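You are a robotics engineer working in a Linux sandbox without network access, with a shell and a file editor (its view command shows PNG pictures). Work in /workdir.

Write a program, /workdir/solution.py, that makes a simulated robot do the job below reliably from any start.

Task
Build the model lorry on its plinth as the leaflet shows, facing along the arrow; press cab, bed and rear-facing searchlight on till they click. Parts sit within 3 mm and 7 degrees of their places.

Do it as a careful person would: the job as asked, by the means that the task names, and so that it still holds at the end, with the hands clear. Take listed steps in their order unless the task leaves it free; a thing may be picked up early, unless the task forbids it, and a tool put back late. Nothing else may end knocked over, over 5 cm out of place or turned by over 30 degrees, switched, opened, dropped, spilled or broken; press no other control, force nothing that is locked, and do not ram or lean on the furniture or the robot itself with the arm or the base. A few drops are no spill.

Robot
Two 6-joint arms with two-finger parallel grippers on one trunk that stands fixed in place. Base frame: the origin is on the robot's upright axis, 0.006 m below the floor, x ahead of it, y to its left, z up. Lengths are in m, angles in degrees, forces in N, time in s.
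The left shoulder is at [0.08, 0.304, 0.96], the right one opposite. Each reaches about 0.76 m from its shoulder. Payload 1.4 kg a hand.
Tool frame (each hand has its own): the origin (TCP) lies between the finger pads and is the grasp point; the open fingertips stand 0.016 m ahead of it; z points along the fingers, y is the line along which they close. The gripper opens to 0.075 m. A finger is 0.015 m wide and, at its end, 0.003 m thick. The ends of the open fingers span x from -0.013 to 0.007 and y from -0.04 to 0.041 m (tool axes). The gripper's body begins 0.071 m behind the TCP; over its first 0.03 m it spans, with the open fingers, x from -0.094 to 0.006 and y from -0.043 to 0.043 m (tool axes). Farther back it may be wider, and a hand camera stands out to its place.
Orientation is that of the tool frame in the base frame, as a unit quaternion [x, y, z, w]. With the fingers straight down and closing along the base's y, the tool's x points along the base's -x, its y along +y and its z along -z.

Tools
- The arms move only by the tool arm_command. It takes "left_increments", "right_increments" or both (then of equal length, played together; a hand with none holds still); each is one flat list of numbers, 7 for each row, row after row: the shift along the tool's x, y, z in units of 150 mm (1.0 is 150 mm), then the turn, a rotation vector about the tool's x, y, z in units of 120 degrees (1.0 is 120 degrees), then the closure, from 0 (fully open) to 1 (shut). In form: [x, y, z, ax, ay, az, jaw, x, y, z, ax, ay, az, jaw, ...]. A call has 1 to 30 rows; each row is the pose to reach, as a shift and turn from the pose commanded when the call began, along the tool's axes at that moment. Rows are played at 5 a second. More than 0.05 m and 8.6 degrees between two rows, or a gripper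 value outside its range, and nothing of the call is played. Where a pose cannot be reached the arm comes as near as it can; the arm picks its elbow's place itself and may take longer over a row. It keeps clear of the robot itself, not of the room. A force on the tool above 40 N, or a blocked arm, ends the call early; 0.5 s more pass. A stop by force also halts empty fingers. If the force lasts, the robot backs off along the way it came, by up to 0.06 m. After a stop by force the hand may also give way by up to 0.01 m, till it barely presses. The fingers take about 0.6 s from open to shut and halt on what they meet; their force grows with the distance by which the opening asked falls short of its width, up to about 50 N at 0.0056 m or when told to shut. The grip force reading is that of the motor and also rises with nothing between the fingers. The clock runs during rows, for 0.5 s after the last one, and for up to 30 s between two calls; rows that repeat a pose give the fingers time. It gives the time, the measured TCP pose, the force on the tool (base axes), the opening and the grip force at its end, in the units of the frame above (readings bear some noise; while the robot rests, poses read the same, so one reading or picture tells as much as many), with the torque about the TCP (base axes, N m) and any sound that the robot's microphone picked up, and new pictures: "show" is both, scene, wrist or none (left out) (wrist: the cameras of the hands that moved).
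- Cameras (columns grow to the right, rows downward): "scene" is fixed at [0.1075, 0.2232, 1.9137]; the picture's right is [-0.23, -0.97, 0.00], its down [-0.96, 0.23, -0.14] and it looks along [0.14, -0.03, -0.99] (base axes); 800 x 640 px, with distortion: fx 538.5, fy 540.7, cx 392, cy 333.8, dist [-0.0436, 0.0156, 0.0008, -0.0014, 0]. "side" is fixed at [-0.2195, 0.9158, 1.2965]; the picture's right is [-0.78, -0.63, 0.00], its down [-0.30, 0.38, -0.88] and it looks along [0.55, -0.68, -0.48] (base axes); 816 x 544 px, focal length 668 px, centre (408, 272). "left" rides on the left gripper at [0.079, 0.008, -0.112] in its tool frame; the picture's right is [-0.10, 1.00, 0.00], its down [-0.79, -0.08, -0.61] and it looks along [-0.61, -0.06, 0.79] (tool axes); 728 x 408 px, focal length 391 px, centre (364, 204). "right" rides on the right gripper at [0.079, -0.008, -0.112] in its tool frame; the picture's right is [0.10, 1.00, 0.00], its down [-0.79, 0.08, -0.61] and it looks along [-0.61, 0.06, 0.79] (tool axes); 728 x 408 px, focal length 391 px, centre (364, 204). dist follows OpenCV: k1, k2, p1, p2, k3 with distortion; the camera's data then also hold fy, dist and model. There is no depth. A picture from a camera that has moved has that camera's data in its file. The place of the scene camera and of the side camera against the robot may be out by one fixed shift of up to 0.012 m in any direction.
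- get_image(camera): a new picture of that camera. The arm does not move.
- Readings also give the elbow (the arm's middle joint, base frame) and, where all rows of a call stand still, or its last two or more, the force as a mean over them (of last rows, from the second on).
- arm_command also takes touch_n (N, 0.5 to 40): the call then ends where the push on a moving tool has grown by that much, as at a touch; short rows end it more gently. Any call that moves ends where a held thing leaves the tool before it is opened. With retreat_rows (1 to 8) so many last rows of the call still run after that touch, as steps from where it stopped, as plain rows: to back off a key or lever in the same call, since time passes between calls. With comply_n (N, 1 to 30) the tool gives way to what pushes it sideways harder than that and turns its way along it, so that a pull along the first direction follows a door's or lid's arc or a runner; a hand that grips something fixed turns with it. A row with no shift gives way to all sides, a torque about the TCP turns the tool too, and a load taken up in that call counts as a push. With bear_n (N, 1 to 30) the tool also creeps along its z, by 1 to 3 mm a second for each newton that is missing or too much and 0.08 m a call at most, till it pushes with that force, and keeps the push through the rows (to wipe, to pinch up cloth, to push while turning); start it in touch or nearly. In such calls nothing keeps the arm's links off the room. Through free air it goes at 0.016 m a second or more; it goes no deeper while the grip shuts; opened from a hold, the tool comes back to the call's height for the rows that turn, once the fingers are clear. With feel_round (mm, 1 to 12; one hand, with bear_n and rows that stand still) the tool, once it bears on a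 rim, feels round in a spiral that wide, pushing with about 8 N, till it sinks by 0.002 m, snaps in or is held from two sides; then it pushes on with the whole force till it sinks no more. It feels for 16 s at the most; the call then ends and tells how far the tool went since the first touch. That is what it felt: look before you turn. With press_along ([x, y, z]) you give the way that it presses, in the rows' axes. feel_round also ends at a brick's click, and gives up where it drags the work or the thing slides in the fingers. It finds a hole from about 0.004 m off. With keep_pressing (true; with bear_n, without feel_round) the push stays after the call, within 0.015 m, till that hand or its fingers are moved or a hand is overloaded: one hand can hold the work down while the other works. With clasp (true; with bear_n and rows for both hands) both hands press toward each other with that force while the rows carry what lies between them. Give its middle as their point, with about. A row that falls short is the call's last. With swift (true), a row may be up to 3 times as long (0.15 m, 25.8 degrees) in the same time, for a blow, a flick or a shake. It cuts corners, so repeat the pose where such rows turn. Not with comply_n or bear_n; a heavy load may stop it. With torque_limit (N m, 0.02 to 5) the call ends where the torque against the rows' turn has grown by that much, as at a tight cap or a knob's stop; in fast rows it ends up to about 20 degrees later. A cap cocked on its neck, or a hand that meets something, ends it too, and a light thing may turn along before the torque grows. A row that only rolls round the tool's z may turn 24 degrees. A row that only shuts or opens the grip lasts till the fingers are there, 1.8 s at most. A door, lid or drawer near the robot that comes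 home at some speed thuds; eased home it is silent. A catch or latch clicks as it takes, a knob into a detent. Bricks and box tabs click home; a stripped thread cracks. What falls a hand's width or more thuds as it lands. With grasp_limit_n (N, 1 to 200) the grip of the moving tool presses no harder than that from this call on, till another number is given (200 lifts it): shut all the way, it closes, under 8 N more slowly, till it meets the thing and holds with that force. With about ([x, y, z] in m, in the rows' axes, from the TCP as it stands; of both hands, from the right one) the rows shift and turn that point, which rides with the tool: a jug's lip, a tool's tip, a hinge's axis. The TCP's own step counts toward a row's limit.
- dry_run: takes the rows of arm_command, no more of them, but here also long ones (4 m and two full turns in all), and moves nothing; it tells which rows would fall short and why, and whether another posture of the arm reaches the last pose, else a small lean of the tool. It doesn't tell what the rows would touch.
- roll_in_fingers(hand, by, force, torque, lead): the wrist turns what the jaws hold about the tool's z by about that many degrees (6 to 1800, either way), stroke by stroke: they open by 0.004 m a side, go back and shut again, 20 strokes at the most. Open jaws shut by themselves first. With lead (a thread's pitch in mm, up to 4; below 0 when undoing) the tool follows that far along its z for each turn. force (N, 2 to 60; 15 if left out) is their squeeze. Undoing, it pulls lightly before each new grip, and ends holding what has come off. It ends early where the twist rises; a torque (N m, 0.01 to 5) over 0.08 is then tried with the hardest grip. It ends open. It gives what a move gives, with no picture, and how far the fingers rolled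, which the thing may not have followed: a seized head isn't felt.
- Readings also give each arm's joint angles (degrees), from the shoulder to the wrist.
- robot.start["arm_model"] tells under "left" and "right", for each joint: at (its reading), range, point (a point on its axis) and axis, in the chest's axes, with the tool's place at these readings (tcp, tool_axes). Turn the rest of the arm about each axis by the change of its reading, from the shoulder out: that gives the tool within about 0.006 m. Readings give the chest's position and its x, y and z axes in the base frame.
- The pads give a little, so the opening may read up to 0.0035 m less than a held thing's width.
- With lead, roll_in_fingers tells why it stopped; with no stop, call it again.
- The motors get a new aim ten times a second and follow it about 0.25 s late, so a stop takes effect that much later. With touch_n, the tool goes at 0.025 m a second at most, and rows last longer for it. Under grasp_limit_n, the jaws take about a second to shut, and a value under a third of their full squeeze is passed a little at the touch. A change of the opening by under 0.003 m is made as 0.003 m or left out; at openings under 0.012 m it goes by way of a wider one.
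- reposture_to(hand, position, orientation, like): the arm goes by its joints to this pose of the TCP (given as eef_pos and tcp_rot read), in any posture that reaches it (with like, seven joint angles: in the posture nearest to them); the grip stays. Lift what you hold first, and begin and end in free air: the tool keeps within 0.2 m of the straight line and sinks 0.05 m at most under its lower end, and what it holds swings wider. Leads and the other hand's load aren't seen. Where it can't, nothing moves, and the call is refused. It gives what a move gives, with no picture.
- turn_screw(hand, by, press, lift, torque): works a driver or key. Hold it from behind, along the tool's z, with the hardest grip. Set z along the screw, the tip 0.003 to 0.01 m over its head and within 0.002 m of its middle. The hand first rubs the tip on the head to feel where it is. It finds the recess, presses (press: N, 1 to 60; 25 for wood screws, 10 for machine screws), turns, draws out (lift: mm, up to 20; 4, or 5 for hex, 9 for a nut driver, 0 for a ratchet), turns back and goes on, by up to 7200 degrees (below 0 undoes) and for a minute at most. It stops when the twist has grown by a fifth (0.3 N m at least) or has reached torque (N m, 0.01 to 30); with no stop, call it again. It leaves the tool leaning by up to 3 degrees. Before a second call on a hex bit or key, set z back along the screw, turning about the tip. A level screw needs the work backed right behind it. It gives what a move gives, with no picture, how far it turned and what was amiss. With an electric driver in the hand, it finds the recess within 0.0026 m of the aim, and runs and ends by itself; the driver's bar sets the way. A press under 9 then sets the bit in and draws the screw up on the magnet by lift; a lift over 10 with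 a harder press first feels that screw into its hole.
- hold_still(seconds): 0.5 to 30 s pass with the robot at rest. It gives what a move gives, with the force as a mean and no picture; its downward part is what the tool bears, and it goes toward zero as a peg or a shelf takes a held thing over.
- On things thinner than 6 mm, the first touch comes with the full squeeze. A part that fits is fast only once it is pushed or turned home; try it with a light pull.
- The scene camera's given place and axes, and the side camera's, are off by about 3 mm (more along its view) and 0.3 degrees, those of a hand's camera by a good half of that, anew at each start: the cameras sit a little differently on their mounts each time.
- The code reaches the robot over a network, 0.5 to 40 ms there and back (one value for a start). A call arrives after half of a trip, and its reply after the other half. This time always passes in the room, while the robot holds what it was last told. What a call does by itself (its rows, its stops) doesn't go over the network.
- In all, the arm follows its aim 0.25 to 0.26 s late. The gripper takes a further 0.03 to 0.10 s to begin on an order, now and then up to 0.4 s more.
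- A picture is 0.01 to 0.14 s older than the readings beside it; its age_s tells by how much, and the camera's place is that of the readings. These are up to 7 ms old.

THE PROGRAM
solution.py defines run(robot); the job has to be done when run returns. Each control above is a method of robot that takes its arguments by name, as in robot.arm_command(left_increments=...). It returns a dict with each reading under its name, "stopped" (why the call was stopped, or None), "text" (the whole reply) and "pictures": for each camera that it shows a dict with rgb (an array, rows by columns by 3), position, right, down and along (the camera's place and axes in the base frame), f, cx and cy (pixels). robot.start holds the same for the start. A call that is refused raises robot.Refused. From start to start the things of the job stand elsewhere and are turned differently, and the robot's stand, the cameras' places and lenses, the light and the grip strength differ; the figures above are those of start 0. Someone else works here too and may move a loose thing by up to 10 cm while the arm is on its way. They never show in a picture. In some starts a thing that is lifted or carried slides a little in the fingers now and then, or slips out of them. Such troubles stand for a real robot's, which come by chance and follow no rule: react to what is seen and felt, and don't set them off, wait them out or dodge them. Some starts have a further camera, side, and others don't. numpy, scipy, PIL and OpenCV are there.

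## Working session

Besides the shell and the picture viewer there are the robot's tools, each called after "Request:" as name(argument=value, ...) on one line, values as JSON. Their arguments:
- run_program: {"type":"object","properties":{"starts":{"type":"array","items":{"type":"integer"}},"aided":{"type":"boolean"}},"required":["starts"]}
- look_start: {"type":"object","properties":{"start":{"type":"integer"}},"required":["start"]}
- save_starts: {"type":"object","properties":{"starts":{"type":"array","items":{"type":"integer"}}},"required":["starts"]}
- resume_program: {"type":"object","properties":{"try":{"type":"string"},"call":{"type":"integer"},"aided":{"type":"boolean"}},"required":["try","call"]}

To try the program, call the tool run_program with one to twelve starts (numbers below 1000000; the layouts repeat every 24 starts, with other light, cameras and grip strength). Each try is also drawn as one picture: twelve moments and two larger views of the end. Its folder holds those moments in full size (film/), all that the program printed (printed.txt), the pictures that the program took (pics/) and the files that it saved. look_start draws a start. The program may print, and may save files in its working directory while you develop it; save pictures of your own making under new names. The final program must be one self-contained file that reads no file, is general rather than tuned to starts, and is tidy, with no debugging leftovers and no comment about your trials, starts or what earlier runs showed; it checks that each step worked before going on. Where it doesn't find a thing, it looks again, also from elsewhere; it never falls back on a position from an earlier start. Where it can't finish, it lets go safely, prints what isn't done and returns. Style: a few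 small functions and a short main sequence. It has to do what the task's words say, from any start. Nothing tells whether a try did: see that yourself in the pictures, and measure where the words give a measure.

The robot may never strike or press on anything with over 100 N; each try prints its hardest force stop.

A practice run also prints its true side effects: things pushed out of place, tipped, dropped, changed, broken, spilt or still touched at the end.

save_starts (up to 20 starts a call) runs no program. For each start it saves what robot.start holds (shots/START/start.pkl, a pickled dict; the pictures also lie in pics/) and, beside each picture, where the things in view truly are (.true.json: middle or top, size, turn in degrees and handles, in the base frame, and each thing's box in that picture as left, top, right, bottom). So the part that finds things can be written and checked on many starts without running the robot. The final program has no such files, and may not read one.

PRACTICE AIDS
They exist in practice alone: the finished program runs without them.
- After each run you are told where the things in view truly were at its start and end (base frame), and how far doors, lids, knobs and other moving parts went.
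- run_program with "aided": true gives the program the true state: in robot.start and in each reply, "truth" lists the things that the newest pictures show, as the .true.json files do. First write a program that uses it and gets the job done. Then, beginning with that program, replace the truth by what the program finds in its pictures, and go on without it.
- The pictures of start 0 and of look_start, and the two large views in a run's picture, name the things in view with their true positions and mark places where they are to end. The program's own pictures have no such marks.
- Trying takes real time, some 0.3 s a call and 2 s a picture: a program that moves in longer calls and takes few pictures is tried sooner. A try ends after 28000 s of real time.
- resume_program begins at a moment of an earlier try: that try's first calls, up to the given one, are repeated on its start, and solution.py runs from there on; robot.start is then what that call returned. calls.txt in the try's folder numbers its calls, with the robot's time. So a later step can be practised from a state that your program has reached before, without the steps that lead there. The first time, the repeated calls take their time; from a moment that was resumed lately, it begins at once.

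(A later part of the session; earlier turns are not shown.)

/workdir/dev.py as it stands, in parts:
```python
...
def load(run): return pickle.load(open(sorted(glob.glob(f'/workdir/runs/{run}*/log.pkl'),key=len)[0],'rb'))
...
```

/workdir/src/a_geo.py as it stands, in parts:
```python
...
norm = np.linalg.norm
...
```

```bash
cd /workdir && sed -n 2001,2303p solution.py
```

```text
    tilt, within = min(2.2, 90 / seat.part.shape.hull.radius), np.multiply(seat.within, laxity)
    weights = tolerance((*within, 2.2), (tilt, tilt, np.degrees(within.min() / seat.span)), seat.carrier.T)
    return arm.settle(shift(*height * arc / arc[2]) @ entry, weights @ shear @ lever(foot - entry[:3, 3]))


def push(force, sway=0.0):
    """Forces that grow to a downward push and then sway round."""
    rising = [(0, 0, -force * k / 4) for k in (0, 0.5, 1, 2, 3, 4)]
    circling = [(sway * np.cos(a), sway * np.sin(a), -force) for a in np.arange(8 if sway else 0) * np.pi / 4]
    return np.array(rising + circling + rising[-1:])


def lower(arm, seat, tool):
    """Lowers the hovering part, shakes it where it catches, and pushes it lightly once it has entered."""
    arm.sink(seat.miss[2] - seat.depth + 3.5)
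    for _ in range(3):
        if seat.miss[2] > seat.depth + 1:
            arm.sink(4)
    if seat.miss[2] > max(seat.depth - 2.5, 1):
        arm.sink(5, 24 if seat.depth > 2 else 0)
    for force in (5, 7):
        if 1.5 < seat.miss[2] < seat.depth - 0.5:
            arm.bear(tool, push(force, 1.5))


def insert(bench, arm, seat, end):
    """Carries the part over its seat and lowers it in, anew where it lands on the rim; returns the arms that look on."""
    part, eyes = seat.part, [arm]
    slant, twin = min(itertools.product(seat.slants, part.kind.twins), key=lambda way: apart(seat.T @ way[0] @ way[1], end)[1])

    def tool(x=0.0, y=0.0, z=0.0):
        return shift(*seat.carrier.T[:3, :3] @ (x, y, z)) @ seat.T @ slant @ twin @ inv(part.local)

    travel(bench, arm, joints_for(arm.base, way_out(bench, arm, tool(8 * seat.aside, 0, seat.depth), [Z])))
    if seat.depth:
        eyes = post_watcher(bench, arm, tool(z=seat.depth + 4), [part, seat.carrier], apply(seat.T, (seat.depth + seat.foot) * Z))
    measure(bench, eyes, seat)
    if clearance(bench, arm, joints_for(arm.base, tool()[None]), arm.gap, [part, *bench.on(part), *bench.arms])[0] < -5:
        raise Trouble(f"the grip on the {part.name} leaves the hand no room")
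    if seat.aside:
        arm.glide(tool(8 * seat.aside, 0, seat.depth + 8), 5)
        measure(bench, eyes, seat)
        hover(arm, seat, tool(3 * seat.aside), 5, 2)
    for attempt, (x, y) in enumerate(SEARCH_OFFSETS):
        if attempt or not seat.aside:
            arm.glide(tool(seat.aside, 0, seat.depth + 7), 5)
        for _ in range(4):
            measure(bench, eyes, seat)
            if not hover(arm, seat, tool(x + 0.3 * seat.aside, y)):
                break
        lower(arm, seat, tool())
        measure(bench, eyes, seat)
        if seat.snaps and not arm.clicked and (seat.holds(2.5, 6) or norm(seat.miss[:2]) < 1.3) and not press(arm):
            arm.relax()
            measure(bench, eyes, seat)
        entered = apart(slant, SAME)[1] > 1 and seat.miss[2] < seat.depth - 4 and norm(seat.miss[:2]) < 5
        if (seat.snaps and arm.clicked) or entered or seat.holds(2.5, 6) or (not seat.depth and (attempt or seat.miss[2] < 3)):
            return eyes
    raise Trouble(f"the {part.name} does not go in")


def press(arm):
    """Pushes down harder and harder, as far as the wrist can, till a click is heard."""
    start = arm.T
    for low, high in itertools.pairwise(np.linspace(4, arm.strength(start), 8)):
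        arm.bear(shift(0, 0, -0.5) @ arm.T, np.linspace(low, high, 4)[:, None] * -Z)
        if arm.clicked or apart(start, arm.T)[0] > 9:
            break
    return arm.clicked


@contextlib.contextmanager
def listening(arm, seat):
    """A part that is heard to click meanwhile is one with its carrier, even if the jolt stops the arm."""
    arm.clicked = False
    try:
        yield
    finally:
        if seat.snaps and arm.clicked:
            seat.clicked = True
            seat.part.attach(seat.carrier, seat.T, SEATED)


def press_again(bench, seat):
    """Takes a stronger grip on a part that sits in its seat but has not clicked, and presses it on.

    A part that is then seen to be right home has clicked unheard.
    """
    move = plan_press(bench, seat.part)
    arm = move.arm
    park(bench, arm.partner)
    with listening(arm, seat):
        grasp(bench, seat.part, move, move.start)
        arm.bear(seat.T @ inv(seat.part.local), push(7, 1.5))
        if not (arm.clicked or press(arm)):
            arm.relax()
            measure(bench, [arm], seat)
            if seat.miss[2] > 2.2:
                raise Trouble(f"the {seat.name} does not click and has to come off again")
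            arm.clicked = True
        let_go(bench, arm)
        check(bench, [arm], seat)


def let_go(bench, arm):
    """Opens the fingers as far as they were before the grip and takes the hand clear."""
    arm.relax()
    for part in bench.on(arm):
        part.attach(bench.table, part.T, spread(1, 2))
    arm.open_to(min(arm.gap + 4, arm.opening))
    arm.open_to(arm.opening and roomy_opening(bench, arm, arm.T, arm.opening))
    arm.glide(way_out(bench, arm, arm.T, backward(arm.T) + [Z]), 5)


def check(bench, eyes, seat):
    """Looks whether the part sits in its seat, and if so makes it one with its carrier."""
    part, seen = seat.part, []
    for arm in eyes:
        picture = bench.snap(arm)
        seen.append([see_carrier(bench, arm, seat, picture), bench.see(picture, part, {part: PLACE_DOUBT + spread((0, 0, 5), 3)})])
    if any(map(all, seen)) and seat.holds(2.7, 6.5, 1.5 * (seat.depth > 2)):
        snug = seat.carrier is bench["chassis"] and not seat.snaps
        part.attach(seat.carrier, seat.T if snug else part.T, SEATED)


def set_aside(bench, arm, part):
    """Puts a held part down: a board in its slot if the grip allows, anything else on bare table or else just above it."""
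    hold = arm, Grip(inv(part.local), arm.gap, 0)
    arm.glide(way_out(bench, arm, arm.T, UP_OR_OUT), 5)
    park(bench, arm.partner)
    slot = [Seat(part.name, bench.block, bench.slots[part], 9.3, 30, -14, (3, 0.7), part=part)] if part in bench.slots else []
    free = [T for T, cost in zip(*free_places(bench, part)) if cost < 4]
    for seats in filter(None, [slot, *([table_seat(bench, part, shift(0, 0, rise) @ T) for T in free] for rise in (0, 6, 15, 40))]):
        places = np.array([seat.T for seat in seats])[:, None] @ part.kind.twins
        (cost,), (end,) = grip_costs(bench, part, places.reshape(-1, 4, 4), [hold])
        if np.isfinite(cost):
            insert(bench, arm, min(seats, key=lambda seat: min(sum(apart(seat.T @ twin, end)) for twin in part.kind.twins)), end)
            part.astray = True
            return let_go(bench, arm)
    raise Trouble(f"no place to put the {part.name} down")


def free_hands(bench):
    """After a mishap, empties the hands and takes them clear of things."""
    for arm in sorted(bench.arms, key=lambda arm: len(bench.on(arm))):
        for part in bench.on(arm):
            arm.relax()
            if arm.gap < 1:
                part.lose()
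            else:
                set_aside(bench, arm, part)
        if clearance(bench, arm, arm.joints[None], arm.gap)[0] < 10:
            let_go(bench, arm)


def carry_over(bench, thing, move):
    """Moves a thing from one place on the table to another."""
    thing.home = thing.home or table_seat(bench, thing, thing.T)
    pick(bench, thing, move)
    if bench.on(thing):
        carry_low(bench, move.arm, way_out(bench, move.arm, move.end @ inv(thing.local), [Z]))
    insert(bench, move.arm, table_seat(bench, thing, move.end), move.end)
    let_go(bench, move.arm)


def bring(bench, seat):
    """Moves the part into its seat, or to where it can be gripped better."""
    move = plan(bench, seat)
    if not move.final or seat.carrier is bench.table:
        return carry_over(bench, seat.part, move)
    pick(bench, seat.part, move)
    with listening(move.arm, seat):
        eyes = insert(bench, move.arm, seat, move.end)
        let_go(bench, move.arm)
        check(bench, eyes, seat)
    park(bench, move.arm.partner)


def review(bench, seats):
    """Looks whether the parts that sit loose and uncovered are still in their seats; any other has to be seen to again."""
    covered = bench.all("axle") if bench["chassis"].parent is bench["plinth"] else []
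    loose = [seat for seat in seats if seat.filled and not (seat.clicked or seat.part in covered or bench.on(seat.part))]
    bench.in_doubt, parts = False, [seat.part for seat in loose]
    if loose:
        arm, picture = look_at(bench, np.concatenate([part.corners for part in parts]), 260, without=parts)
        for seat in loose:
            see_carrier(bench, arm, seat, picture)
            if bench.see(picture, seat.part, least=0.3) is False or not seat.holds(3.5, 8, 1.5):
                seat.part.attach(bench.table, seat.part.T, spread(1, 2))


def advance(bench, goal):
    """Does whatever comes next on the way to a seat, going by where the parts are seen; returns whether that seat is done."""
    seats = [*goal.earlier, goal]
    if bench.in_doubt:
        with contextlib.suppress(Trouble):
            review(bench, goal.earlier)
    seat = next((seat for seat in seats if not seat.done), goal)
    if not seat.filled:
        survey(bench)
        arm = inspect(bench, seat.part)
        if seat.depth and seat.holds(12, 20):
            check(bench, [arm], seat)
    if not seat.filled:
        bring(bench, seat)
    if seat.filled and not seat.done:
        press_again(bench, seat)
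    return all(seat.done for seat in seats)


def awkward(bench, thing, seats):
    """Whether the block stands where its boards are hard to fit from, or a part where the lorry will hem it in."""
    if thing is bench.block:
        return any(seat.effort(*seat.outlook(bench)) > 21 for seat in seats)
    return seats[0].outlook(bench)[0].min() > pick_costs(bench, thing)[0].min() + 6


def make_handy(bench, thing, seats):
    """Moves a thing to a better place on the table, if it needs one to go on to these seats."""
    survey(bench)
    inspect(bench, thing)
    if awkward(bench, thing, seats):
        carry_over(bench, thing, plan_shift(bench, thing, seats))
    return True


def persist(bench, step, *details, tries=10):
    """Repeats a step, through mishaps, till it reports success; returns whether it did."""
    for arm in bench.arms:
        arm.caution, arm.mishaps = 1, []
    for _ in range(tries):
        try:
            free_hands(bench)
            if step(bench, *details):
                return True
        except (Trouble, bench.robot.Refused, ValueError, IndexError, cv2.error) as trouble:
            print(f"Setback: {trouble}")
            bench.in_doubt = True
            for arm in bench.arms:
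                arm.mishaps.append(arm.T)
    return False


def clear_plinth(bench, seats):
    """Sees to the parts that lie close to the plinth while they are still easy to reach."""
    base = bench["plinth"]
    for seat in seats[4:]:
        if seat.part.parent is bench.table and base.shape.hull.box_distance(apply(inv(base.T), seat.part.corners)).min() < 60:
            persist(bench, make_handy, seat.part, [seat], tries=3)


def build(bench, seats):
    """Mounts the parts in their order, as far as that works.

    Of the two side boards, a standing one goes before a fallen one. Their block ends where it stood.
    """
    boards = [seat for seat in seats if "board" in seat.name]
    for seat in seats:
        if seat is boards[0]:
            persist(bench, make_handy, bench.block, boards, tries=7)
            if abs(seat.part.T[2, 2]) < 0.9:
                seat.part, boards[1].part = boards[1].part, seat.part
        if not persist(bench, advance, seat):
            break
    else:
        bench.in_doubt = True
        persist(bench, advance, seats[-1])
    if bench.block.home and not persist(bench, advance, bench.block.home):
        print("Not done: putting the slotted block back")


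def clear_hands(bench):
    """Leaves both hands empty and away from the table."""
    if not persist(bench, lambda _: True, tries=3):
        for arm in bench.arms:
            for part in bench.on(arm):
                with contextlib.suppress(Trouble, bench.robot.Refused):
                    arm.glide(shift(0, 0, -drop_height(bench, part)) @ arm.T, 5)
                with contextlib.suppress(Trouble, bench.robot.Refused):
                    let_go(bench, arm)
    for arm in bench.arms:
        persist(bench, park, arm, tries=2)


def drop_height(bench, part):
    """How far a held part is above whatever lies under it."""
    drops = np.arange(0, 400, 2)
    poses = np.array([shift(0, 0, -drop) @ part.T for drop in drops])
    gaps = least_gaps([(skin_of(part.kind), poses, 0)], bench.bodies([part, *bench.on(part), *bench.arms]), bench.table.T[2, 3], 5)
    return drops[(gaps < 0.5).argmax()]


def run(robot):
    bench = Bench(robot)
    if persist(bench, get_ready, tries=3):
        seats = leaflet_steps(bench)
        clear_plinth(bench, seats)
        build(bench, seats)
        undone = [seat.name for seat in seats if not seat.done]
    else:
        undone = ["the whole lorry"]
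    clear_hands(bench)
    print("Not done: " + ", ".join(undone) if undone else "The lorry is built.")
```

Request:
run_program(starts=[5046,5047,5048,5049,5050,5051,5052,5053,5054,5055,5056,5057])

```text
start 5046: the program ran to its end; ended at 1691 s after 1529 calls; force stops 0; side effects: none; picture: runs/067_start5046/film.png
truly, at the start (base frame, m): wheel axle middle [0.425, 0.297, 0.761], turned -167.0 degrees; wheel axle middle [0.526, 0.339, 0.761], turned -178.0 degrees; wheel axle middle [0.503, 0.553, 0.761], turned 25.0 degrees; lorry chassis middle [0.258, 0.356, 0.757], turned -84.0 degrees; model radiator middle [0.455, -0.369, 0.76], turned 50.0 degrees; lorry bonnet middle [0.374, -0.393, 0.758], turned -178.0 degrees; spare wheel middle [0.337, 0.044, 0.747], turned 66.0 degrees; side board middle [0.607, -0.167, 0.762], turned -86.0 degrees; side board middle [0.643, -0.165, 0.762], turned -86.0 degrees; tail board middle [0.679, -0.162, 0.762], turned -86.0 degrees; lorry cab middle [0.429, -0.253, 0.763], turned 99.0 degrees; lorry bed middle [0.304, -0.267, 0.765], turned 31.0 degrees; searchlight middle [0.571, -0.273, 0.757], turned 13.0 degrees; leaflet middle [0.719, 0.158, 0.872], turned -76.0 degrees
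truly, at the end (base frame, m): wheel axle middle [0.438, 0.129, 0.775], turned -85.0 degrees; wheel axle middle [0.452, -0.034, 0.775], turned 95.0 degrees; wheel axle middle [0.448, 0.013, 0.775], turned -87.0 degrees; lorry chassis middle [0.444, 0.057, 0.786], turned -85.0 degrees; model radiator middle [0.435, 0.159, 0.815], turned -85.0 degrees; lorry bonnet middle [0.438, 0.127, 0.813], turned -85.0 degrees; spare wheel middle [0.45, -0.026, 0.818], turned 67.0 degrees; side board middle [0.488, -0.002, 0.825], turned 95.0 degrees; side board middle [0.409, -0.009, 0.825], turned 95.0 degrees; tail board middle [0.453, -0.061, 0.825], turned 5.0 degrees; lorry cab middle [0.442, 0.081, 0.828], turned -85.0 degrees; lorry bed middle [0.449, -0.008, 0.82], turned -85.0 degrees; searchlight middle [0.447, 0.014, 0.857], turned -85.0 degrees
Setback: the axle is not where it was
The lorry is built.

start 5047: the program ran to its end; ended at 1398 s after 1267 calls; force stops 0; side effects: none; picture: runs/067_start5047/film.png
truly, at the start (base frame, m): wheel axle middle [0.309, 0.032, 0.764], turned -143.0 degrees; wheel axle middle [0.504, 0.312, 0.764], turned 126.0 degrees; wheel axle middle [0.484, 0.212, 0.764], turned -74.0 degrees; lorry chassis middle [0.319, 0.26, 0.761], turned -93.0 degrees; model radiator middle [0.465, -0.287, 0.763], turned 166.0 degrees; lorry bonnet middle [0.58, -0.373, 0.761], turned 70.0 degrees; spare wheel middle [0.237, -0.092, 0.75], turned -178.0 degrees; side board middle [0.364, -0.418, 0.765], turned -79.0 degrees; side board middle [0.4, -0.411, 0.765], turned -79.0 degrees; tail board middle [0.435, -0.404, 0.765], turned -79.0 degrees; lorry cab middle [0.301, -0.537, 0.767], turned -174.0 degrees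; lorry bed middle [0.196, -0.467, 0.768], turned 94.0 degrees; searchlight middle [0.292, -0.162, 0.761], turned -8.0 degrees; slotted block middle [0.4, -0.411, 0.752], turned -79.0 degrees
truly, at the end (base frame, m): wheel axle middle [0.444, -0.024, 0.778], turned 84.0 degrees; wheel axle middle [0.431, -0.139, 0.778], turned 84.0 degrees; wheel axle middle [0.426, -0.187, 0.778], turned -96.0 degrees; lorry chassis middle [0.435, -0.096, 0.79], turned -96.0 degrees; model radiator middle [0.446, 0.006, 0.818], turned -96.0 degrees; lorry bonnet middle [0.443, -0.027, 0.816], turned 84.0 degrees; spare wheel middle [0.425, -0.179, 0.821], turned 67.0 degrees; side board middle [0.388, -0.154, 0.828], turned 83.0 degrees; side board middle [0.468, -0.163, 0.828], turned 83.0 degrees; tail board middle [0.422, -0.215, 0.828], turned -7.0 degrees; lorry cab middle [0.438, -0.072, 0.831], turned -96.0 degrees; lorry bed middle [0.428, -0.161, 0.823], turned -97.0 degrees; searchlight middle [0.43, -0.14, 0.86], turned -97.0 degrees
The lorry is built.

start 5048: the program ran to its end; ended at 1564 s after 1444 calls; force stops 0; side effects: none; picture: runs/067_start5048/film.png
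truly, at the start (base frame, m): wheel axle middle [0.557, 0.187, 0.759], turned -159.0 degrees; wheel axle middle [0.58, 0.316, 0.759], turned -102.0 degrees; wheel axle middle [0.631, 0.379, 0.759], turned 77.0 degrees; lorry chassis middle [0.366, 0.301, 0.755], turned -93.0 degrees; model radiator middle [0.549, -0.097, 0.758], turned 102.0 degrees; lorry bonnet middle [0.274, -0.109, 0.756], turned 35.0 degrees; spare wheel middle [0.311, 0.076, 0.745], turned 2.0 degrees; side board middle [0.428, -0.235, 0.76], turned -82.0 degrees; side board middle [0.464, -0.23, 0.76], turned -82.0 degrees; tail board middle [0.5, -0.225, 0.76], turned -82.0 degrees; lorry cab middle [0.209, -0.427, 0.761], turned 90.0 degrees; lorry bed middle [0.299, -0.276, 0.763], turned 10.0 degrees; searchlight middle [0.517, -0.373, 0.755], turned -150.0 degrees; slotted block middle [0.464, -0.23, 0.746], turned -82.0 degrees
truly, at the end (base frame, m): wheel axle middle [0.474, 0.077, 0.773], turned -99.0 degrees; wheel axle middle [0.45, -0.085, 0.773], turned -99.0 degrees; wheel axle middle [0.457, -0.037, 0.773], turned 81.0 degrees; lorry chassis middle [0.463, 0.007, 0.784], turned -99.0 degrees; model radiator middle [0.478, 0.108, 0.813], turned -99.0 degrees; lorry bonnet middle [0.473, 0.075, 0.811], turned 81.0 degrees; spare wheel middle [0.45, -0.076, 0.816], turned -25.0 degrees; side board middle [0.414, -0.049, 0.823], turned -99.0 degrees; side board middle [0.493, -0.062, 0.823], turned -99.0 degrees; tail board middle [0.444, -0.111, 0.823], turned 171.0 degrees; lorry cab middle [0.467, 0.03, 0.826], turned -99.0 degrees; lorry bed middle [0.453, -0.058, 0.818], turned -99.0 degrees; searchlight middle [0.456, -0.037, 0.855], turned -98.0 degrees
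Setback: the left arm was stopped: stopped in row 7 (left hand): the held thing left the tool; the commanded pose is now the measured one
The lorry is built.

start 5049: the program ran to its end; ended at 1830 s after 1704 calls; force stops 0; side effects: none; picture: runs/067_start5049/film.png
truly, at the start (base frame, m): wheel axle middle [0.583, 0.246, 0.765], turned -160.0 degrees; wheel axle middle [0.391, 0.049, 0.765], turned -171.0 degrees; wheel axle middle [0.674, 0.378, 0.765], turned 7.0 degrees; lorry chassis middle [0.411, 0.404, 0.762], turned -92.0 degrees; model radiator middle [0.398, -0.055, 0.764], turned -119.0 degrees; lorry bonnet middle [0.301, -0.044, 0.762], turned -39.0 degrees; spare wheel middle [0.643, 0.091, 0.751], turned 30.0 degrees; side board middle [0.547, -0.321, 0.766], turned -71.0 degrees; side board middle [0.581, -0.309, 0.766], turned -71.0 degrees; tail board middle [0.615, -0.298, 0.766], turned -71.0 degrees; lorry cab middle [0.359, -0.372, 0.768], turned -82.0 degrees; lorry bed middle [0.346, -0.176, 0.769], turned 86.0 degrees; searchlight middle [0.494, -0.203, 0.763], turned -15.0 degrees; slotted block middle [0.581, -0.309, 0.753], turned -71.0 degrees
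truly, at the end (base frame, m): wheel axle middle [0.504, -0.103, 0.779], turned -101.0 degrees; wheel axle middle [0.536, 0.058, 0.779], turned -101.0 degrees; wheel axle middle [0.513, -0.056, 0.779], turned 79.0 degrees; lorry chassis middle [0.521, -0.012, 0.791], turned -101.0 degrees; model radiator middle [0.541, 0.088, 0.819], turned -101.0 degrees; lorry bonnet middle [0.534, 0.056, 0.817], turned 79.0 degrees; spare wheel middle [0.505, -0.094, 0.822], turned -122.0 degrees; side board middle [0.47, -0.066, 0.829], turned 79.0 degrees; side board middle [0.548, -0.081, 0.829], turned 79.0 degrees; tail board middle [0.498, -0.129, 0.829], turned -11.0 degrees; lorry cab middle [0.526, 0.011, 0.832], turned -101.0 degrees; lorry bed middle [0.509, -0.076, 0.824], turned -101.0 degrees; searchlight middle [0.513, -0.056, 0.861], turned -101.0 degrees
The lorry is built.

start 5050: the program ran to its end; ended at 1636 s after 1491 calls; force stops 0; side effects: none; picture: runs/067_start5050/film.png
truly, at the start (base frame, m): wheel axle middle [0.466, 0.401, 0.754], turned 25.0 degrees; wheel axle middle [0.329, 0.168, 0.754], turned -84.0 degrees; wheel axle middle [0.363, 0.601, 0.754], turned 3.0 degrees; lorry chassis middle [0.231, 0.4, 0.75], turned -82.0 degrees; model radiator middle [0.444, -0.199, 0.753], turned -77.0 degrees; lorry bonnet middle [0.375, 0.087, 0.751], turned 86.0 degrees; spare wheel middle [0.238, 0.118, 0.74], turned -53.0 degrees; side board middle [0.559, -0.129, 0.755], turned -69.0 degrees; side board middle [0.593, -0.116, 0.755], turned -69.0 degrees; tail board middle [0.626, -0.103, 0.755], turned -69.0 degrees; lorry cab middle [0.448, -0.093, 0.756], turned 18.0 degrees; lorry bed middle [0.313,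 -0.091, 0.758], turned 132.0 degrees; searchlight middle [0.476, -0.279, 0.75], turned -147.0 degrees; slotted block middle [0.593, -0.116, 0.741], turned -69.0 degrees
truly, at the end (base frame, m): wheel axle middle [0.47, 0.083, 0.768], turned 99.0 degrees; wheel axle middle [0.444, 0.244, 0.768], turned -81.0 degrees; wheel axle middle [0.463, 0.13, 0.768], turned -81.0 degrees; lorry chassis middle [0.455, 0.174, 0.779], turned -81.0 degrees; model radiator middle [0.438, 0.275, 0.808], turned -81.0 degrees; lorry bonnet middle [0.444, 0.243, 0.806], turned 99.0 degrees; spare wheel middle [0.468, 0.091, 0.811], turned 78.0 degrees; side board middle [0.425, 0.105, 0.818], turned -81.0 degrees; side board middle [0.504, 0.119, 0.818], turned -81.0 degrees; tail board middle [0.473, 0.056, 0.818], turned 10.0 degrees; lorry cab middle [0.451, 0.197, 0.821], turned -81.0 degrees; lorry bed middle [0.465, 0.109, 0.813], turned -81.0 degrees; searchlight middle [0.462, 0.13, 0.85], turned -81.0 degrees
The lorry is built.

start 5051: the program ran to its end; ended at 1569 s after 1447 calls; force stops 0; side effects: none; picture: runs/067_start5051/film.png
truly, at the start (base frame, m): wheel axle middle [0.481, 0.237, 0.766], turned -105.0 degrees; wheel axle middle [0.367, 0.317, 0.766], turned 86.0 degrees; wheel axle middle [0.59, 0.361, 0.766], turned -7.0 degrees; lorry chassis middle [0.329, 0.145, 0.763], turned 79.0 degrees; model radiator middle [0.57, -0.145, 0.765], turned 51.0 degrees; lorry bonnet middle [0.383, -0.363, 0.763], turned -93.0 degrees; spare wheel middle [0.585, 0.195, 0.752], turned -65.0 degrees; side board middle [0.443, -0.286, 0.767], turned -111.0 degrees; side board middle [0.477, -0.299, 0.767], turned -111.0 degrees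; tail board middle [0.51, -0.312, 0.767], turned -111.0 degrees; lorry cab middle [0.347, -0.219, 0.769], turned -157.0 degrees; lorry bed middle [0.319, -0.062, 0.77], turned -169.0 degrees; searchlight middle [0.446, -0.131, 0.763], turned -154.0 degrees; slotted block middle [0.477, -0.299, 0.754], turned -111.0 degrees
truly, at the end (base frame, m): wheel axle middle [0.477, 0.114, 0.78], turned -90.0 degrees; wheel axle middle [0.477, -0.05, 0.78], turned 90.0 degrees; wheel axle middle [0.477, -0.002, 0.78], turned -90.0 degrees; lorry chassis middle [0.477, 0.043, 0.792], turned -90.0 degrees; model radiator middle [0.477, 0.145, 0.82], turned -90.0 degrees; lorry bonnet middle [0.477, 0.112, 0.818], turned -90.0 degrees; spare wheel middle [0.476, -0.041, 0.823], turned -103.0 degrees; side board middle [0.517, -0.021, 0.83], turned -91.0 degrees; side board middle [0.437, -0.02, 0.83], turned -91.0 degrees; tail board middle [0.475, -0.076, 0.83], turned 179.0 degrees; lorry cab middle [0.477, 0.066, 0.834], turned -90.0 degrees; lorry bed middle [0.477, -0.023, 0.825], turned -91.0 degrees; searchlight middle [0.477, -0.001, 0.862], turned -92.0 degrees
The lorry is built.

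start 5052: the program ran to its end; ended at 1568 s after 1475 calls; force stops 0; side effects: none; picture: runs/067_start5052/film.png
truly, at the start (base frame, m): wheel axle middle [0.538, 0.208, 0.764], turned -167.0 degrees; wheel axle middle [0.55, 0.337, 0.764], turned -37.0 degrees; wheel axle middle [0.426, 0.373, 0.764], turned 85.0 degrees; lorry chassis middle [0.355, 0.078, 0.76], turned -99.0 degrees; model radiator middle [0.297, -0.525, 0.763], turned 84.0 degrees; lorry bonnet middle [0.738, -0.313, 0.761], turned 96.0 degrees; spare wheel middle [0.615, 0.069, 0.75], turned -104.0 degrees; side board middle [0.589, -0.285, 0.765], turned -108.0 degrees; side board middle [0.623, -0.296, 0.765], turned -108.0 degrees; tail board middle [0.658, -0.307, 0.765], turned -108.0 degrees; lorry cab middle [0.492, -0.472, 0.766], turned -40.0 degrees; lorry bed middle [0.308, -0.304, 0.768], turned 100.0 degrees; searchlight middle [0.514, -0.337, 0.76], turned -90.0 degrees
truly, at the end (base frame, m): wheel axle middle [0.503, 0.049, 0.778], turned -95.0 degrees; wheel axle middle [0.488, -0.114, 0.778], turned -95.0 degrees; wheel axle middle [0.492, -0.066, 0.778], turned 85.0 degrees; lorry chassis middle [0.496, -0.023, 0.789], turned -95.0 degrees; model radiator middle [0.505, 0.079, 0.818], turned -95.0 degrees; lorry bonnet middle [0.502, 0.046, 0.816], turned 85.0 degrees; spare wheel middle [0.488, -0.106, 0.821], turned -118.0 degrees; side board middle [0.529, -0.09, 0.828], turned 84.0 degrees; side board middle [0.45, -0.082, 0.828], turned 84.0 degrees; tail board middle [0.484, -0.142, 0.828], turned -6.0 degrees; lorry cab middle [0.498, 0.001, 0.831], turned -95.0 degrees; lorry bed middle [0.49, -0.088, 0.823], turned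 -96.0 degrees; searchlight middle [0.492, -0.067, 0.86], turned -95.0 degrees
The lorry is built.

start 5053: the program ran to its end; ended at 1717 s after 1539 calls; force stops 0; side effects: none; picture: runs/067_start5053/film.png
truly, at the start (base frame, m): wheel axle middle [0.602, 0.16, 0.765], turned 22.0 degrees; wheel axle middle [0.54, 0.416, 0.765], turned -170.0 degrees; wheel axle middle [0.423, 0.374, 0.765], turned 148.0 degrees; lorry chassis middle [0.305, 0.339, 0.761], turned -83.0 degrees; model radiator middle [0.594, -0.037, 0.764], turned -32.0 degrees; lorry bonnet middle [0.341, 0.072, 0.762], turned -141.0 degrees; spare wheel middle [0.345, 0.174, 0.751], turned 50.0 degrees; side board middle [0.464, -0.26, 0.766], turned -87.0 degrees; side board middle [0.5, -0.259, 0.766], turned -87.0 degrees; tail board middle [0.536, -0.257, 0.766], turned -87.0 degrees; lorry cab middle [0.696, -0.295, 0.767], turned 83.0 degrees; lorry bed middle [0.377, -0.116, 0.769], turned 19.0 degrees; searchlight middle [0.448, -0.39, 0.761], turned -155.0 degrees; slotted block middle [0.5, -0.259, 0.752], turned -87.0 degrees; leaflet middle [0.773, 0.119, 0.876], turned -87.0 degrees
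truly, at the end (base frame, m): wheel axle middle [0.485, 0.145, 0.779], turned 93.0 degrees; wheel axle middle [0.492, 0.029, 0.779], turned 93.0 degrees; wheel axle middle [0.495, -0.02, 0.779], turned 93.0 degrees; lorry chassis middle [0.489, 0.072, 0.791], turned -87.0 degrees; model radiator middle [0.483, 0.175, 0.819], turned -87.0 degrees; lorry bonnet middle [0.485, 0.142, 0.817], turned -87.0 degrees; spare wheel middle [0.494, -0.011, 0.822], turned -45.0 degrees; side board middle [0.453, 0.007, 0.829], turned -86.0 degrees; side board middle [0.532, 0.012, 0.829], turned -86.0 degrees; tail board middle [0.496, -0.047, 0.829], turned -176.0 degrees; lorry cab middle [0.488, 0.096, 0.832], turned -86.0 degrees; lorry bed middle [0.493, 0.007, 0.824], turned -86.0 degrees; searchlight middle [0.491, 0.028, 0.861], turned -86.0 degrees
Setback: the left arm was stopped: stopped in row 6 (left hand): the held thing left the tool; the commanded pose is now the measured one
The lorry is built.

start 5054: the program ran to its end; ended at 1930 s after 1762 calls; force stops 0; side effects: none; picture: runs/067_start5054/film.png
truly, at the start (base frame, m): wheel axle middle [0.526, 0.6, 0.767], turned -67.0 degrees; wheel axle middle [0.467, 0.426, 0.767], turned -177.0 degrees; wheel axle middle [0.307, 0.643, 0.767], turned -27.0 degrees; lorry chassis middle [0.341, 0.364, 0.764], turned -92.0 degrees; model radiator middle [0.491, -0.344, 0.766], turned 157.0 degrees; lorry bonnet middle [0.661, -0.214, 0.764], turned -2.0 degrees; spare wheel middle [0.561, -0.016, 0.753], turned -51.0 degrees; side board middle [0.548, -0.113, 0.768], turned -101.0 degrees; side board middle [0.583, -0.12, 0.768], turned -101.0 degrees; tail board middle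 [0.619, -0.127, 0.768], turned -101.0 degrees; lorry cab middle [0.373, -0.184, 0.77], turned 83.0 degrees; lorry bed middle [0.371, 0.129, 0.771], turned 175.0 degrees; searchlight middle [0.364, -0.077, 0.764], turned 74.0 degrees; slotted block middle [0.583, -0.12, 0.755], turned -101.0 degrees
truly, at the end (base frame, m): wheel axle middle [0.518, 0.107, 0.781], turned -81.0 degrees; wheel axle middle [0.493, 0.269, 0.781], turned 99.0 degrees; wheel axle middle [0.511, 0.154, 0.781], turned -81.0 degrees; lorry chassis middle [0.503, 0.198, 0.793], turned -81.0 degrees; model radiator middle [0.488, 0.299, 0.822], turned -81.0 degrees; lorry bonnet middle [0.493, 0.267, 0.819], turned 99.0 degrees; spare wheel middle [0.516, 0.116, 0.825], turned -69.0 degrees; side board middle [0.552, 0.143, 0.832], turned -81.0 degrees; side board middle [0.473, 0.13, 0.832], turned -81.0 degrees; tail board middle [0.52, 0.081, 0.832], turned 9.0 degrees; lorry cab middle [0.5, 0.221, 0.835], turned -81.0 degrees; lorry bed middle [0.513, 0.133, 0.827], turned -81.0 degrees; searchlight middle [0.51, 0.155, 0.864], turned -81.0 degrees
The lorry is built.

start 5055: the program ran to its end; ended at 1461 s after 1262 calls; force stops 0; side effects: none; picture: runs/067_start5055/film.png
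truly, at the start (base frame, m): wheel axle middle [0.316, -0.002, 0.766], turned -23.0 degrees; wheel axle middle [0.614, 0.147, 0.766], turned -117.0 degrees; wheel axle middle [0.49, 0.041, 0.766], turned 25.0 degrees; lorry chassis middle [0.284, 0.308, 0.762], turned -114.0 degrees; model radiator middle [0.258, -0.565, 0.765], turned 29.0 degrees; lorry bonnet middle [0.475, -0.307, 0.763], turned -13.0 degrees; spare wheel middle [0.25, 0.103, 0.752], turned 53.0 degrees; side board middle [0.363, -0.421, 0.767], turned -111.0 degrees; side board middle [0.397, -0.433, 0.767], turned -111.0 degrees; tail board middle [0.431, -0.446, 0.767], turned -111.0 degrees; lorry cab middle [0.225, -0.374, 0.768], turned -38.0 degrees; lorry bed middle [0.272, -0.141, 0.77], turned 70.0 degrees; searchlight middle [0.317, -0.26, 0.763], turned -70.0 degrees; slotted block middle [0.397, -0.433, 0.753], turned -111.0 degrees; leaflet middle [0.694, -0.14, 0.877], turned -104.0 degrees
truly, at the end (base frame, m): wheel axle middle [0.411, -0.034, 0.78], turned -98.0 degrees; wheel axle middle [0.395, -0.149, 0.78], turned -98.0 degrees; wheel axle middle [0.388, -0.197, 0.78], turned 82.0 degrees; lorry chassis middle [0.4, -0.105, 0.791], turned -98.0 degrees; model radiator middle [0.415, -0.004, 0.82], turned -98.0 degrees; lorry bonnet middle [0.41, -0.037, 0.818], turned -99.0 degrees; spare wheel middle [0.388, -0.188, 0.823], turned 122.0 degrees; side board middle [0.431, -0.174, 0.83], turned 81.0 degrees; side board middle [0.352, -0.161, 0.83], turned 81.0 degrees; tail board middle [0.384, -0.223, 0.83], turned 172.0 degrees; lorry cab middle [0.404, -0.082, 0.833], turned -99.0 degrees; lorry bed middle [0.391, -0.17, 0.825], turned -99.0 degrees; searchlight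 middle [0.394, -0.149, 0.862], turned -99.0 degrees
The lorry is built.

start 5056: the program ran to its end; ended at 1562 s after 1415 calls; force stops 0; side effects: none; picture: runs/067_start5056/film.png
truly, at the start (base frame, m): wheel axle middle [0.57, 0.233, 0.758], turned 145.0 degrees; wheel axle middle [0.465, 0.222, 0.758], turned 23.0 degrees; wheel axle middle [0.604, 0.358, 0.758], turned 11.0 degrees; lorry chassis middle [0.334, 0.277, 0.754], turned -81.0 degrees; model radiator middle [0.536, -0.178, 0.757], turned 163.0 degrees; lorry bonnet middle [0.403, -0.159, 0.755], turned -92.0 degrees; spare wheel middle [0.367, 0.111, 0.744], turned 170.0 degrees; side board middle [0.534, -0.301, 0.759], turned -111.0 degrees; side board middle [0.568, -0.314, 0.759], turned -111.0 degrees; tail board middle [0.602, -0.327, 0.759], turned -111.0 degrees; lorry cab middle [0.379, -0.405, 0.761], turned -145.0 degrees; lorry bed middle [0.339, -0.002, 0.762], turned 22.0 degrees; searchlight middle [0.552, -0.428, 0.755], turned -132.0 degrees; slotted block middle [0.568, -0.314, 0.745], turned -111.0 degrees
truly, at the end (base frame, m): wheel axle middle [0.505, -0.101, 0.772], turned 91.0 degrees; wheel axle middle [0.501, 0.063, 0.772], turned 91.0 degrees; wheel axle middle [0.504, -0.053, 0.772], turned 91.0 degrees; lorry chassis middle [0.502, -0.009, 0.784], turned -88.0 degrees; model radiator middle [0.499, 0.094, 0.812], turned -88.0 degrees; lorry bonnet middle [0.5, 0.061, 0.81], turned -88.0 degrees; spare wheel middle [0.504, -0.093, 0.815], turned 141.0 degrees; side board middle [0.545, -0.071, 0.822], turned -88.0 degrees; side board middle [0.464, -0.073, 0.822], turned 91.0 degrees; tail board middle [0.506, -0.128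, 0.822], turned -178.0 degrees; lorry cab middle [0.502, 0.015, 0.825], turned -88.0 degrees; lorry bed middle [0.504, -0.074, 0.817], turned -88.0 degrees; searchlight middle [0.504, -0.053, 0.854], turned -89.0 degrees
The lorry is built.

start 5057: the program ran to its end; ended at 1528 s after 1379 calls; force stops 0; side effects: none; picture: runs/067_start5057/film.png
truly, at the start (base frame, m): wheel axle middle [0.515, 0.211, 0.767], turned -100.0 degrees; wheel axle middle [0.672, 0.279, 0.767], turned 51.0 degrees; wheel axle middle [0.629, 0.39, 0.767], turned 104.0 degrees; lorry chassis middle [0.353, 0.407, 0.763], turned -100.0 degrees; model radiator middle [0.255, -0.367, 0.766], turned -162.0 degrees; lorry bonnet middle [0.428, -0.372, 0.764], turned 146.0 degrees; spare wheel middle [0.358, 0.036, 0.753], turned -109.0 degrees; side board middle [0.369, -0.233, 0.768], turned -76.0 degrees; side board middle [0.404, -0.225, 0.768], turned -76.0 degrees; tail board middle [0.439, -0.216, 0.768], turned -76.0 degrees; lorry cab middle [0.235, -0.219, 0.769], turned 157.0 degrees; lorry bed middle [0.264, -0.07, 0.771], turned 0.0 degrees; searchlight middle [0.34, -0.369, 0.763], turned 6.0 degrees; slotted block middle [0.404, -0.225, 0.754], turned -76.0 degrees; leaflet middle [0.731, -0.029, 0.878], turned -106.0 degrees
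truly, at the end (base frame, m): wheel axle middle [0.473, 0.112, 0.781], turned -102.0 degrees; wheel axle middle [0.439, -0.048, 0.781], turned 78.0 degrees; wheel axle middle [0.449, -0.002, 0.781], turned 78.0 degrees; lorry chassis middle [0.458, 0.042, 0.792], turned -102.0 degrees; model radiator middle [0.479, 0.143, 0.821], turned -103.0 degrees; lorry bonnet middle [0.473, 0.11, 0.819], turned -102.0 degrees; spare wheel middle [0.441, -0.041, 0.824], turned 53.0 degrees; side board middle [0.406, -0.011, 0.831], turned 78.0 degrees; side board middle [0.484, -0.028, 0.831], turned 78.0 degrees; tail board middle [0.433, -0.074, 0.831], turned -12.0 degrees; lorry cab middle [0.463, 0.065, 0.834], turned -102.0 degrees; lorry bed middle [0.444, -0.022, 0.826], turned -102.0 degrees; searchlight middle [0.449, -0.001, 0.863], turned -102.0 degrees
The lorry is built.
```

```bash
cd /workdir && ls runs/067_start5048 runs/067_start5048/film | head -40; for s in 5046 5048 5053; do echo == $s; cat runs/067_start$s/printed.txt; grep -n -i -E "left the tool|thud" runs/067_start$s/calls.txt | cut -c1-260 | head; done; echo; for d in runs/067_*; do echo $d $(grep -c -i -E "click|snap" $d/calls.txt) $(grep -c -i thud $d/calls.txt); done; head -3 runs/067_start5048/calls.txt | cut -c1-300
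```

```text
runs/067_start5048:
calls.txt
film
film.png
pics
printed.txt
solution.py

runs/067_start5048/film:
00_0s.png
01_55s.png
02_142s.png
03_214s.png
04_314s.png
05_489s.png
06_698s.png
07_816s.png
08_971s.png
09_1121s.png
10_1344s.png
11_1564s.png
== 5046
Setback: the axle is not where it was
The lorry is built.
== 5048
Setback: the left arm was stopped: stopped in row 7 (left hand): the held thing left the tool; the commanded pose is now the measured one
The lorry is built.
== 5053
Setback: the left arm was stopped: stopped in row 6 (left hand): the held thing left the tool; the commanded pose is now the measured one
The lorry is built.

runs/067_start5046 0 0
runs/067_start5047 0 0
runs/067_start5048 0 0
runs/067_start5049 0 0
runs/067_start5050 0 0
runs/067_start5051 0 0
runs/067_start5052 0 0
runs/067_start5053 0 0
runs/067_start5054 0 0
runs/067_start5055 0 0
runs/067_start5056 0 0
runs/067_start5057 0 0
1 0.3 s get_image
2 0.4 s dry_run
3 6.9 s arm_command
```

View /workdir/runs/067_start5048/film.png

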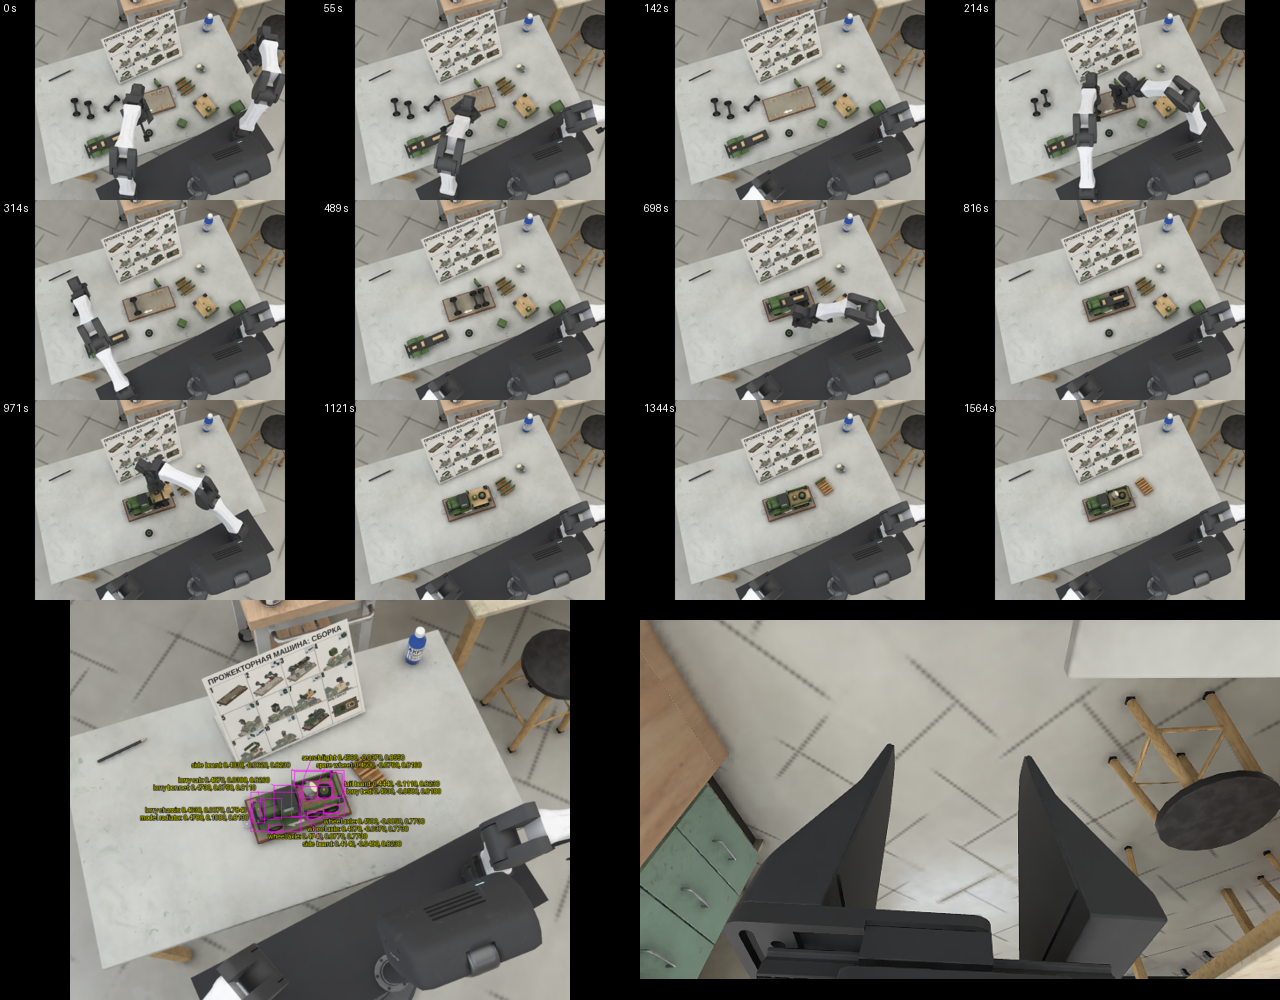

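```bash
cd /workdir && cat > /tmp/m.py <<'E'
import numpy as np
D={
5046:"438 129 775 -85;452 -34 775 95;448 13 775 -87;444 57 786 -85;435 159 815 -85;438 127 813 -85;450 -26 818 67;488 -2 825 95;409 -9 825 95;453 -61 825 5;442 81 828 -85;449 -8 820 -85;447 14 857 -85",
5047:"444 -24 778 84;431 -139 778 84;426 -187 778 -96;435 -96 790 -96;446 6 818 -96;443 -27 816 84;425 -179 821 67;388 -154 828 83;468 -163 828 83;422 -215 828 -7;438 -72 831 -96;428 -161 823 -97;430 -140 860 -97",
5048:"474 77 773 -99;450 -85 773 -99;457 -37 773 81;463 7 784 -99;478 108 813 -99;473 75 811 81;450 -76 816 -25;414 -49 823 -99;493 -62 823 -99;444 -111 823 171;467 30 826 -99;453 -58 818 -99;456 -37 855 -98",
5049:"504 -103 779 -101;536 58 779 -101;513 -56 779 79;521 -12 791 -101;541 88 819 -101;534 56 817 79;505 -94 822 -122;470 -66 829 79;548 -81 829 79;498 -129 829 -11;526 11 832 -101;509 -76 824 -101;513 -56 861 -101",
5050:"470 83 768 99;444 244 768 -81;463 130 768 -81;455 174 779 -81;438 275 808 -81;444 243 806 99;468 91 811 78;425 105 818 -81;504 119 818 -81;473 56 818 10;451 197 821 -81;465 109 813 -81;462 130 850 -81",
5051:"477 114 780 -90;477 -50 780 90;477 -2 780 -90;477 43 792 -90;477 145 820 -90;477 112 818 -90;476 -41 823 -103;517 -21 830 -91;437 -20 830 -91;475 -76 830 179;477 66 834 -90;477 -23 825 -91;477 -1 862 -92",
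5052:"503 49 778 -95;488 -114 778 -95;492 -66 778 85;496 -23 789 -95;505 79 818 -95;502 46 816 85;488 -106 821 -118;529 -90 828 84;450 -82 828 84;484 -142 828 -6;498 1 831 -95;490 -88 823 -96;492 -67 860 -95",
5053:"485 145 779 93;492 29 779 93;495 -20 779 93;489 72 791 -87;483 175 819 -87;485 142 817 -87;494 -11 822 -45;453 7 829 -86;532 12 829 -86;496 -47 829 -176;488 96 832 -86;493 7 824 -86;491 28 861 -86",
5054:"518 107 781 -81;493 269 781 99;511 154 781 -81;503 198 793 -81;488 299 822 -81;493 267 819 99;516 116 825 -69;552 143 832 -81;473 130 832 -81;520 81 832 9;500 221 835 -81;513 133 827 -81;510 155 864 -81",
5055:"411 -34 780 -98;395 -149 780 -98;388 -197 780 82;400 -105 791 -98;415 -4 820 -98;410 -37 818 -99;388 -188 823 122;431 -174 830 81;352 -161 830 81;384 -223 830 172;404 -82 833 -99;391 -170 825 -99;394 -149 862 -99",
5056:"505 -101 772 91;501 63 772 91;504 -53 772 91;502 -9 784 -88;499 94 812 -88;500 61 810 -88;504 -93 815 141;545 -71 822 -88;464 -73 822 91;506 -128 822 -178;502 15 825 -88;504 -74 817 -88;504 -53 854 -89",
5057:"473 112 781 -102;439 -48 781 78;449 -2 781 78;458 42 792 -102;479 143 821 -103;473 110 819 -102;441 -41 824 53;406 -11 831 78;484 -28 831 78;433 -74 831 -12;463 65 834 -102;444 -22 826 -102;449 -1 863 -102"}
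names="ax ax ax chassis radiator bonnet spare sb sb tail cab bed light".split()
R=[];A=[]
for s,t in D.items():
    P=np.array([[float(v) for v in r.split()] for r in t.split(';')])
    ax=P[:3][np.argsort(-P[:3,1])]; P[:3]=ax
    P[7:9]=P[7:9][np.argsort(P[7:9,0])]
    e=ax[0,:2]-ax[2,:2]; e/=np.linalg.norm(e); o=ax[:,:3].mean(0)
    L=np.c_[(P[:,:2]-o[:2])@e,(P[:,:2]-o[:2])@[-e[1],e[0]],P[:,2]-o[2]]
    R.append(L); h=np.degrees(np.arctan2(e[1],e[0]))-180
    a=P[:,3]-h; a[9]-=90
    a=np.array([(v+180)%360-180 if n in('chassis','radiator','cab','bed','light') else (v+90)%180-90 for v,n in zip(a,names)]); a[6]=0; A.append(a)
R=np.array(R);M=np.median(R,0)
for s,r,a in zip(D,R,A):
    d=np.linalg.norm(r-M,axis=1); print(s,'worst mm %.1f (%s)'%(d.max(),names[d.argmax()]),'worst deg %.1f'%np.abs(a).max(),'heights cab/bed/light',r[10:,2])
print(dict(zip(names,M.round(1).tolist())))
E
python3 /tmp/m.py
cat > /tmp/mo.py <<'E'
import glob,json,numpy as np,cv2
C={5046:(.444,.057),5047:(.435,-.096),5048:(.463,.007),5049:(.521,-.012),5050:(.455,.174),5051:(.477,.043),5052:(.496,-.023),5053:(.489,.072),5054:(.503,.198),5055:(.4,-.105),5056:(.502,-.009),5057:(.458,.042)}
T=[]
for s,c in C.items():
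    d=f'runs/067_start{s}'
    sc=sorted(glob.glob(d+'/pics/*scene*.png'))
    js=sorted(glob.glob(d+'/pics/*scene*.json'))
    fl=sorted(glob.glob(d+'/film/*.png'))
    j=json.load(open(js[0]))
    p=np.array([*c,.77])-j['position']; z=p@j['along']
    u=int(j['cx']+j['f']*(p@j['right'])/z); v=int(j['cy']+j['f']*(p@j['down'])/z)
    t=[]
    for f in (fl[2],fl[-1]):
        im=cv2.imread(f); im=cv2.resize(im[v-75:v+75,u-90:u+90],None,fx=1.5,fy=1.5,interpolation=cv2.INTER_CUBIC); t.append(im)
    t=np.hstack(t); cv2.putText(t,str(s),(4,18),0,.6,(0,0,255),2); T.append(t)
cv2.imwrite('/tmp/ends.png',np.vstack([np.hstack(T[i:i+3]) for i in range(0,12,3)]))
E
python3 /tmp/mo.py; ls runs/067_start5048/pics | head -5
```

```text
5046 worst mm 0.9 (chassis) worst deg 1.9 heights cab/bed/light [53. 45. 82.]
5047 worst mm 1.7 (tail) worst deg 0.7 heights cab/bed/light [53. 45. 82.]
5048 worst mm 1.0 (tail) worst deg 0.6 heights cab/bed/light [53. 45. 82.]
5049 worst mm 1.2 (sb) worst deg 0.2 heights cab/bed/light [53. 45. 82.]
5050 worst mm 1.6 (sb) worst deg 0.8 heights cab/bed/light [53. 45. 82.]
5051 worst mm 1.2 (tail) worst deg 2.0 heights cab/bed/light [54. 45. 82.]
5052 worst mm 1.5 (tail) worst deg 0.7 heights cab/bed/light [53. 45. 82.]
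5053 worst mm 1.2 (tail) worst deg 0.5 heights cab/bed/light [53. 45. 82.]
5054 worst mm 1.9 (sb) worst deg 0.2 heights cab/bed/light [54. 46. 83.]
5055 worst mm 0.8 (bonnet) worst deg 1.0 heights cab/bed/light [53. 45. 82.]
5056 worst mm 1.5 (sb) worst deg 0.6 heights cab/bed/light [53. 45. 82.]
5057 worst mm 1.5 (spare) worst deg 1.0 heights cab/bed/light [53. 45. 82.]
{'ax': [-70.7, 0.0, 0.0], 'chassis': [21.7, 0.5, 11.5], 'radiator': [123.9, 0.6, 40.0], 'bonnet': [91.2, 0.5, 38.0], 'spare': [-62.1, 0.9, 43.0], 'sb': [-41.7, -39.2, 50.0], 'tail': [-97.3, 1.0, 50.0], 'cab': [45.2, 0.3, 53.0], 'bed': [-43.8, 0.7, 45.0], 'light': [-22.6, 0.6, 82.0]}
000_left.json
000_left.png
000_right.json
000_right.png
000_scene.jsonTraceback (most recent call last):
  File "/tmp/mo.py", line 16, in <module>
    cv2.imwrite('/tmp/ends.png',np.vstack([np.hstack(T[i:i+3]) for i in range(0,12,3)]))
                                           ~~~~~~~~~^^^^^^^^^^
    return _nx.concatenate(arrs, 1, dtype=dtype, casting=casting)
           ~~~~~~~~~~~~~~~^^^^^^^^^^^^^^^^^^^^^^^^^^^^^^^^^^^^^^^
ValueError: all the input array dimensions except for the concatenation axis must match exactly, but along dimension 0, the array at index 0 has size 225 and the array at index 1 has size 92
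```

```bash
cd /workdir && python3 - <<'E'
import cv2,glob
for f in ['runs/067_start5048/film/02_142s.png','runs/067_start5048/film/11_1564s.png','runs/067_start5048/pics/000_scene.png']: print(cv2.imread(f).shape)
E
sed -i 's|im=cv2.imread(f); im=|im=cv2.resize(cv2.imread(f),cv2.imread(sc[0]).shape[1::-1],interpolation=cv2.INTER_CUBIC); im=|' /tmp/mo.py; python3 /tmp/mo.py
```

```text
(400, 640, 3)
(400, 640, 3)
(640, 800, 3)
```

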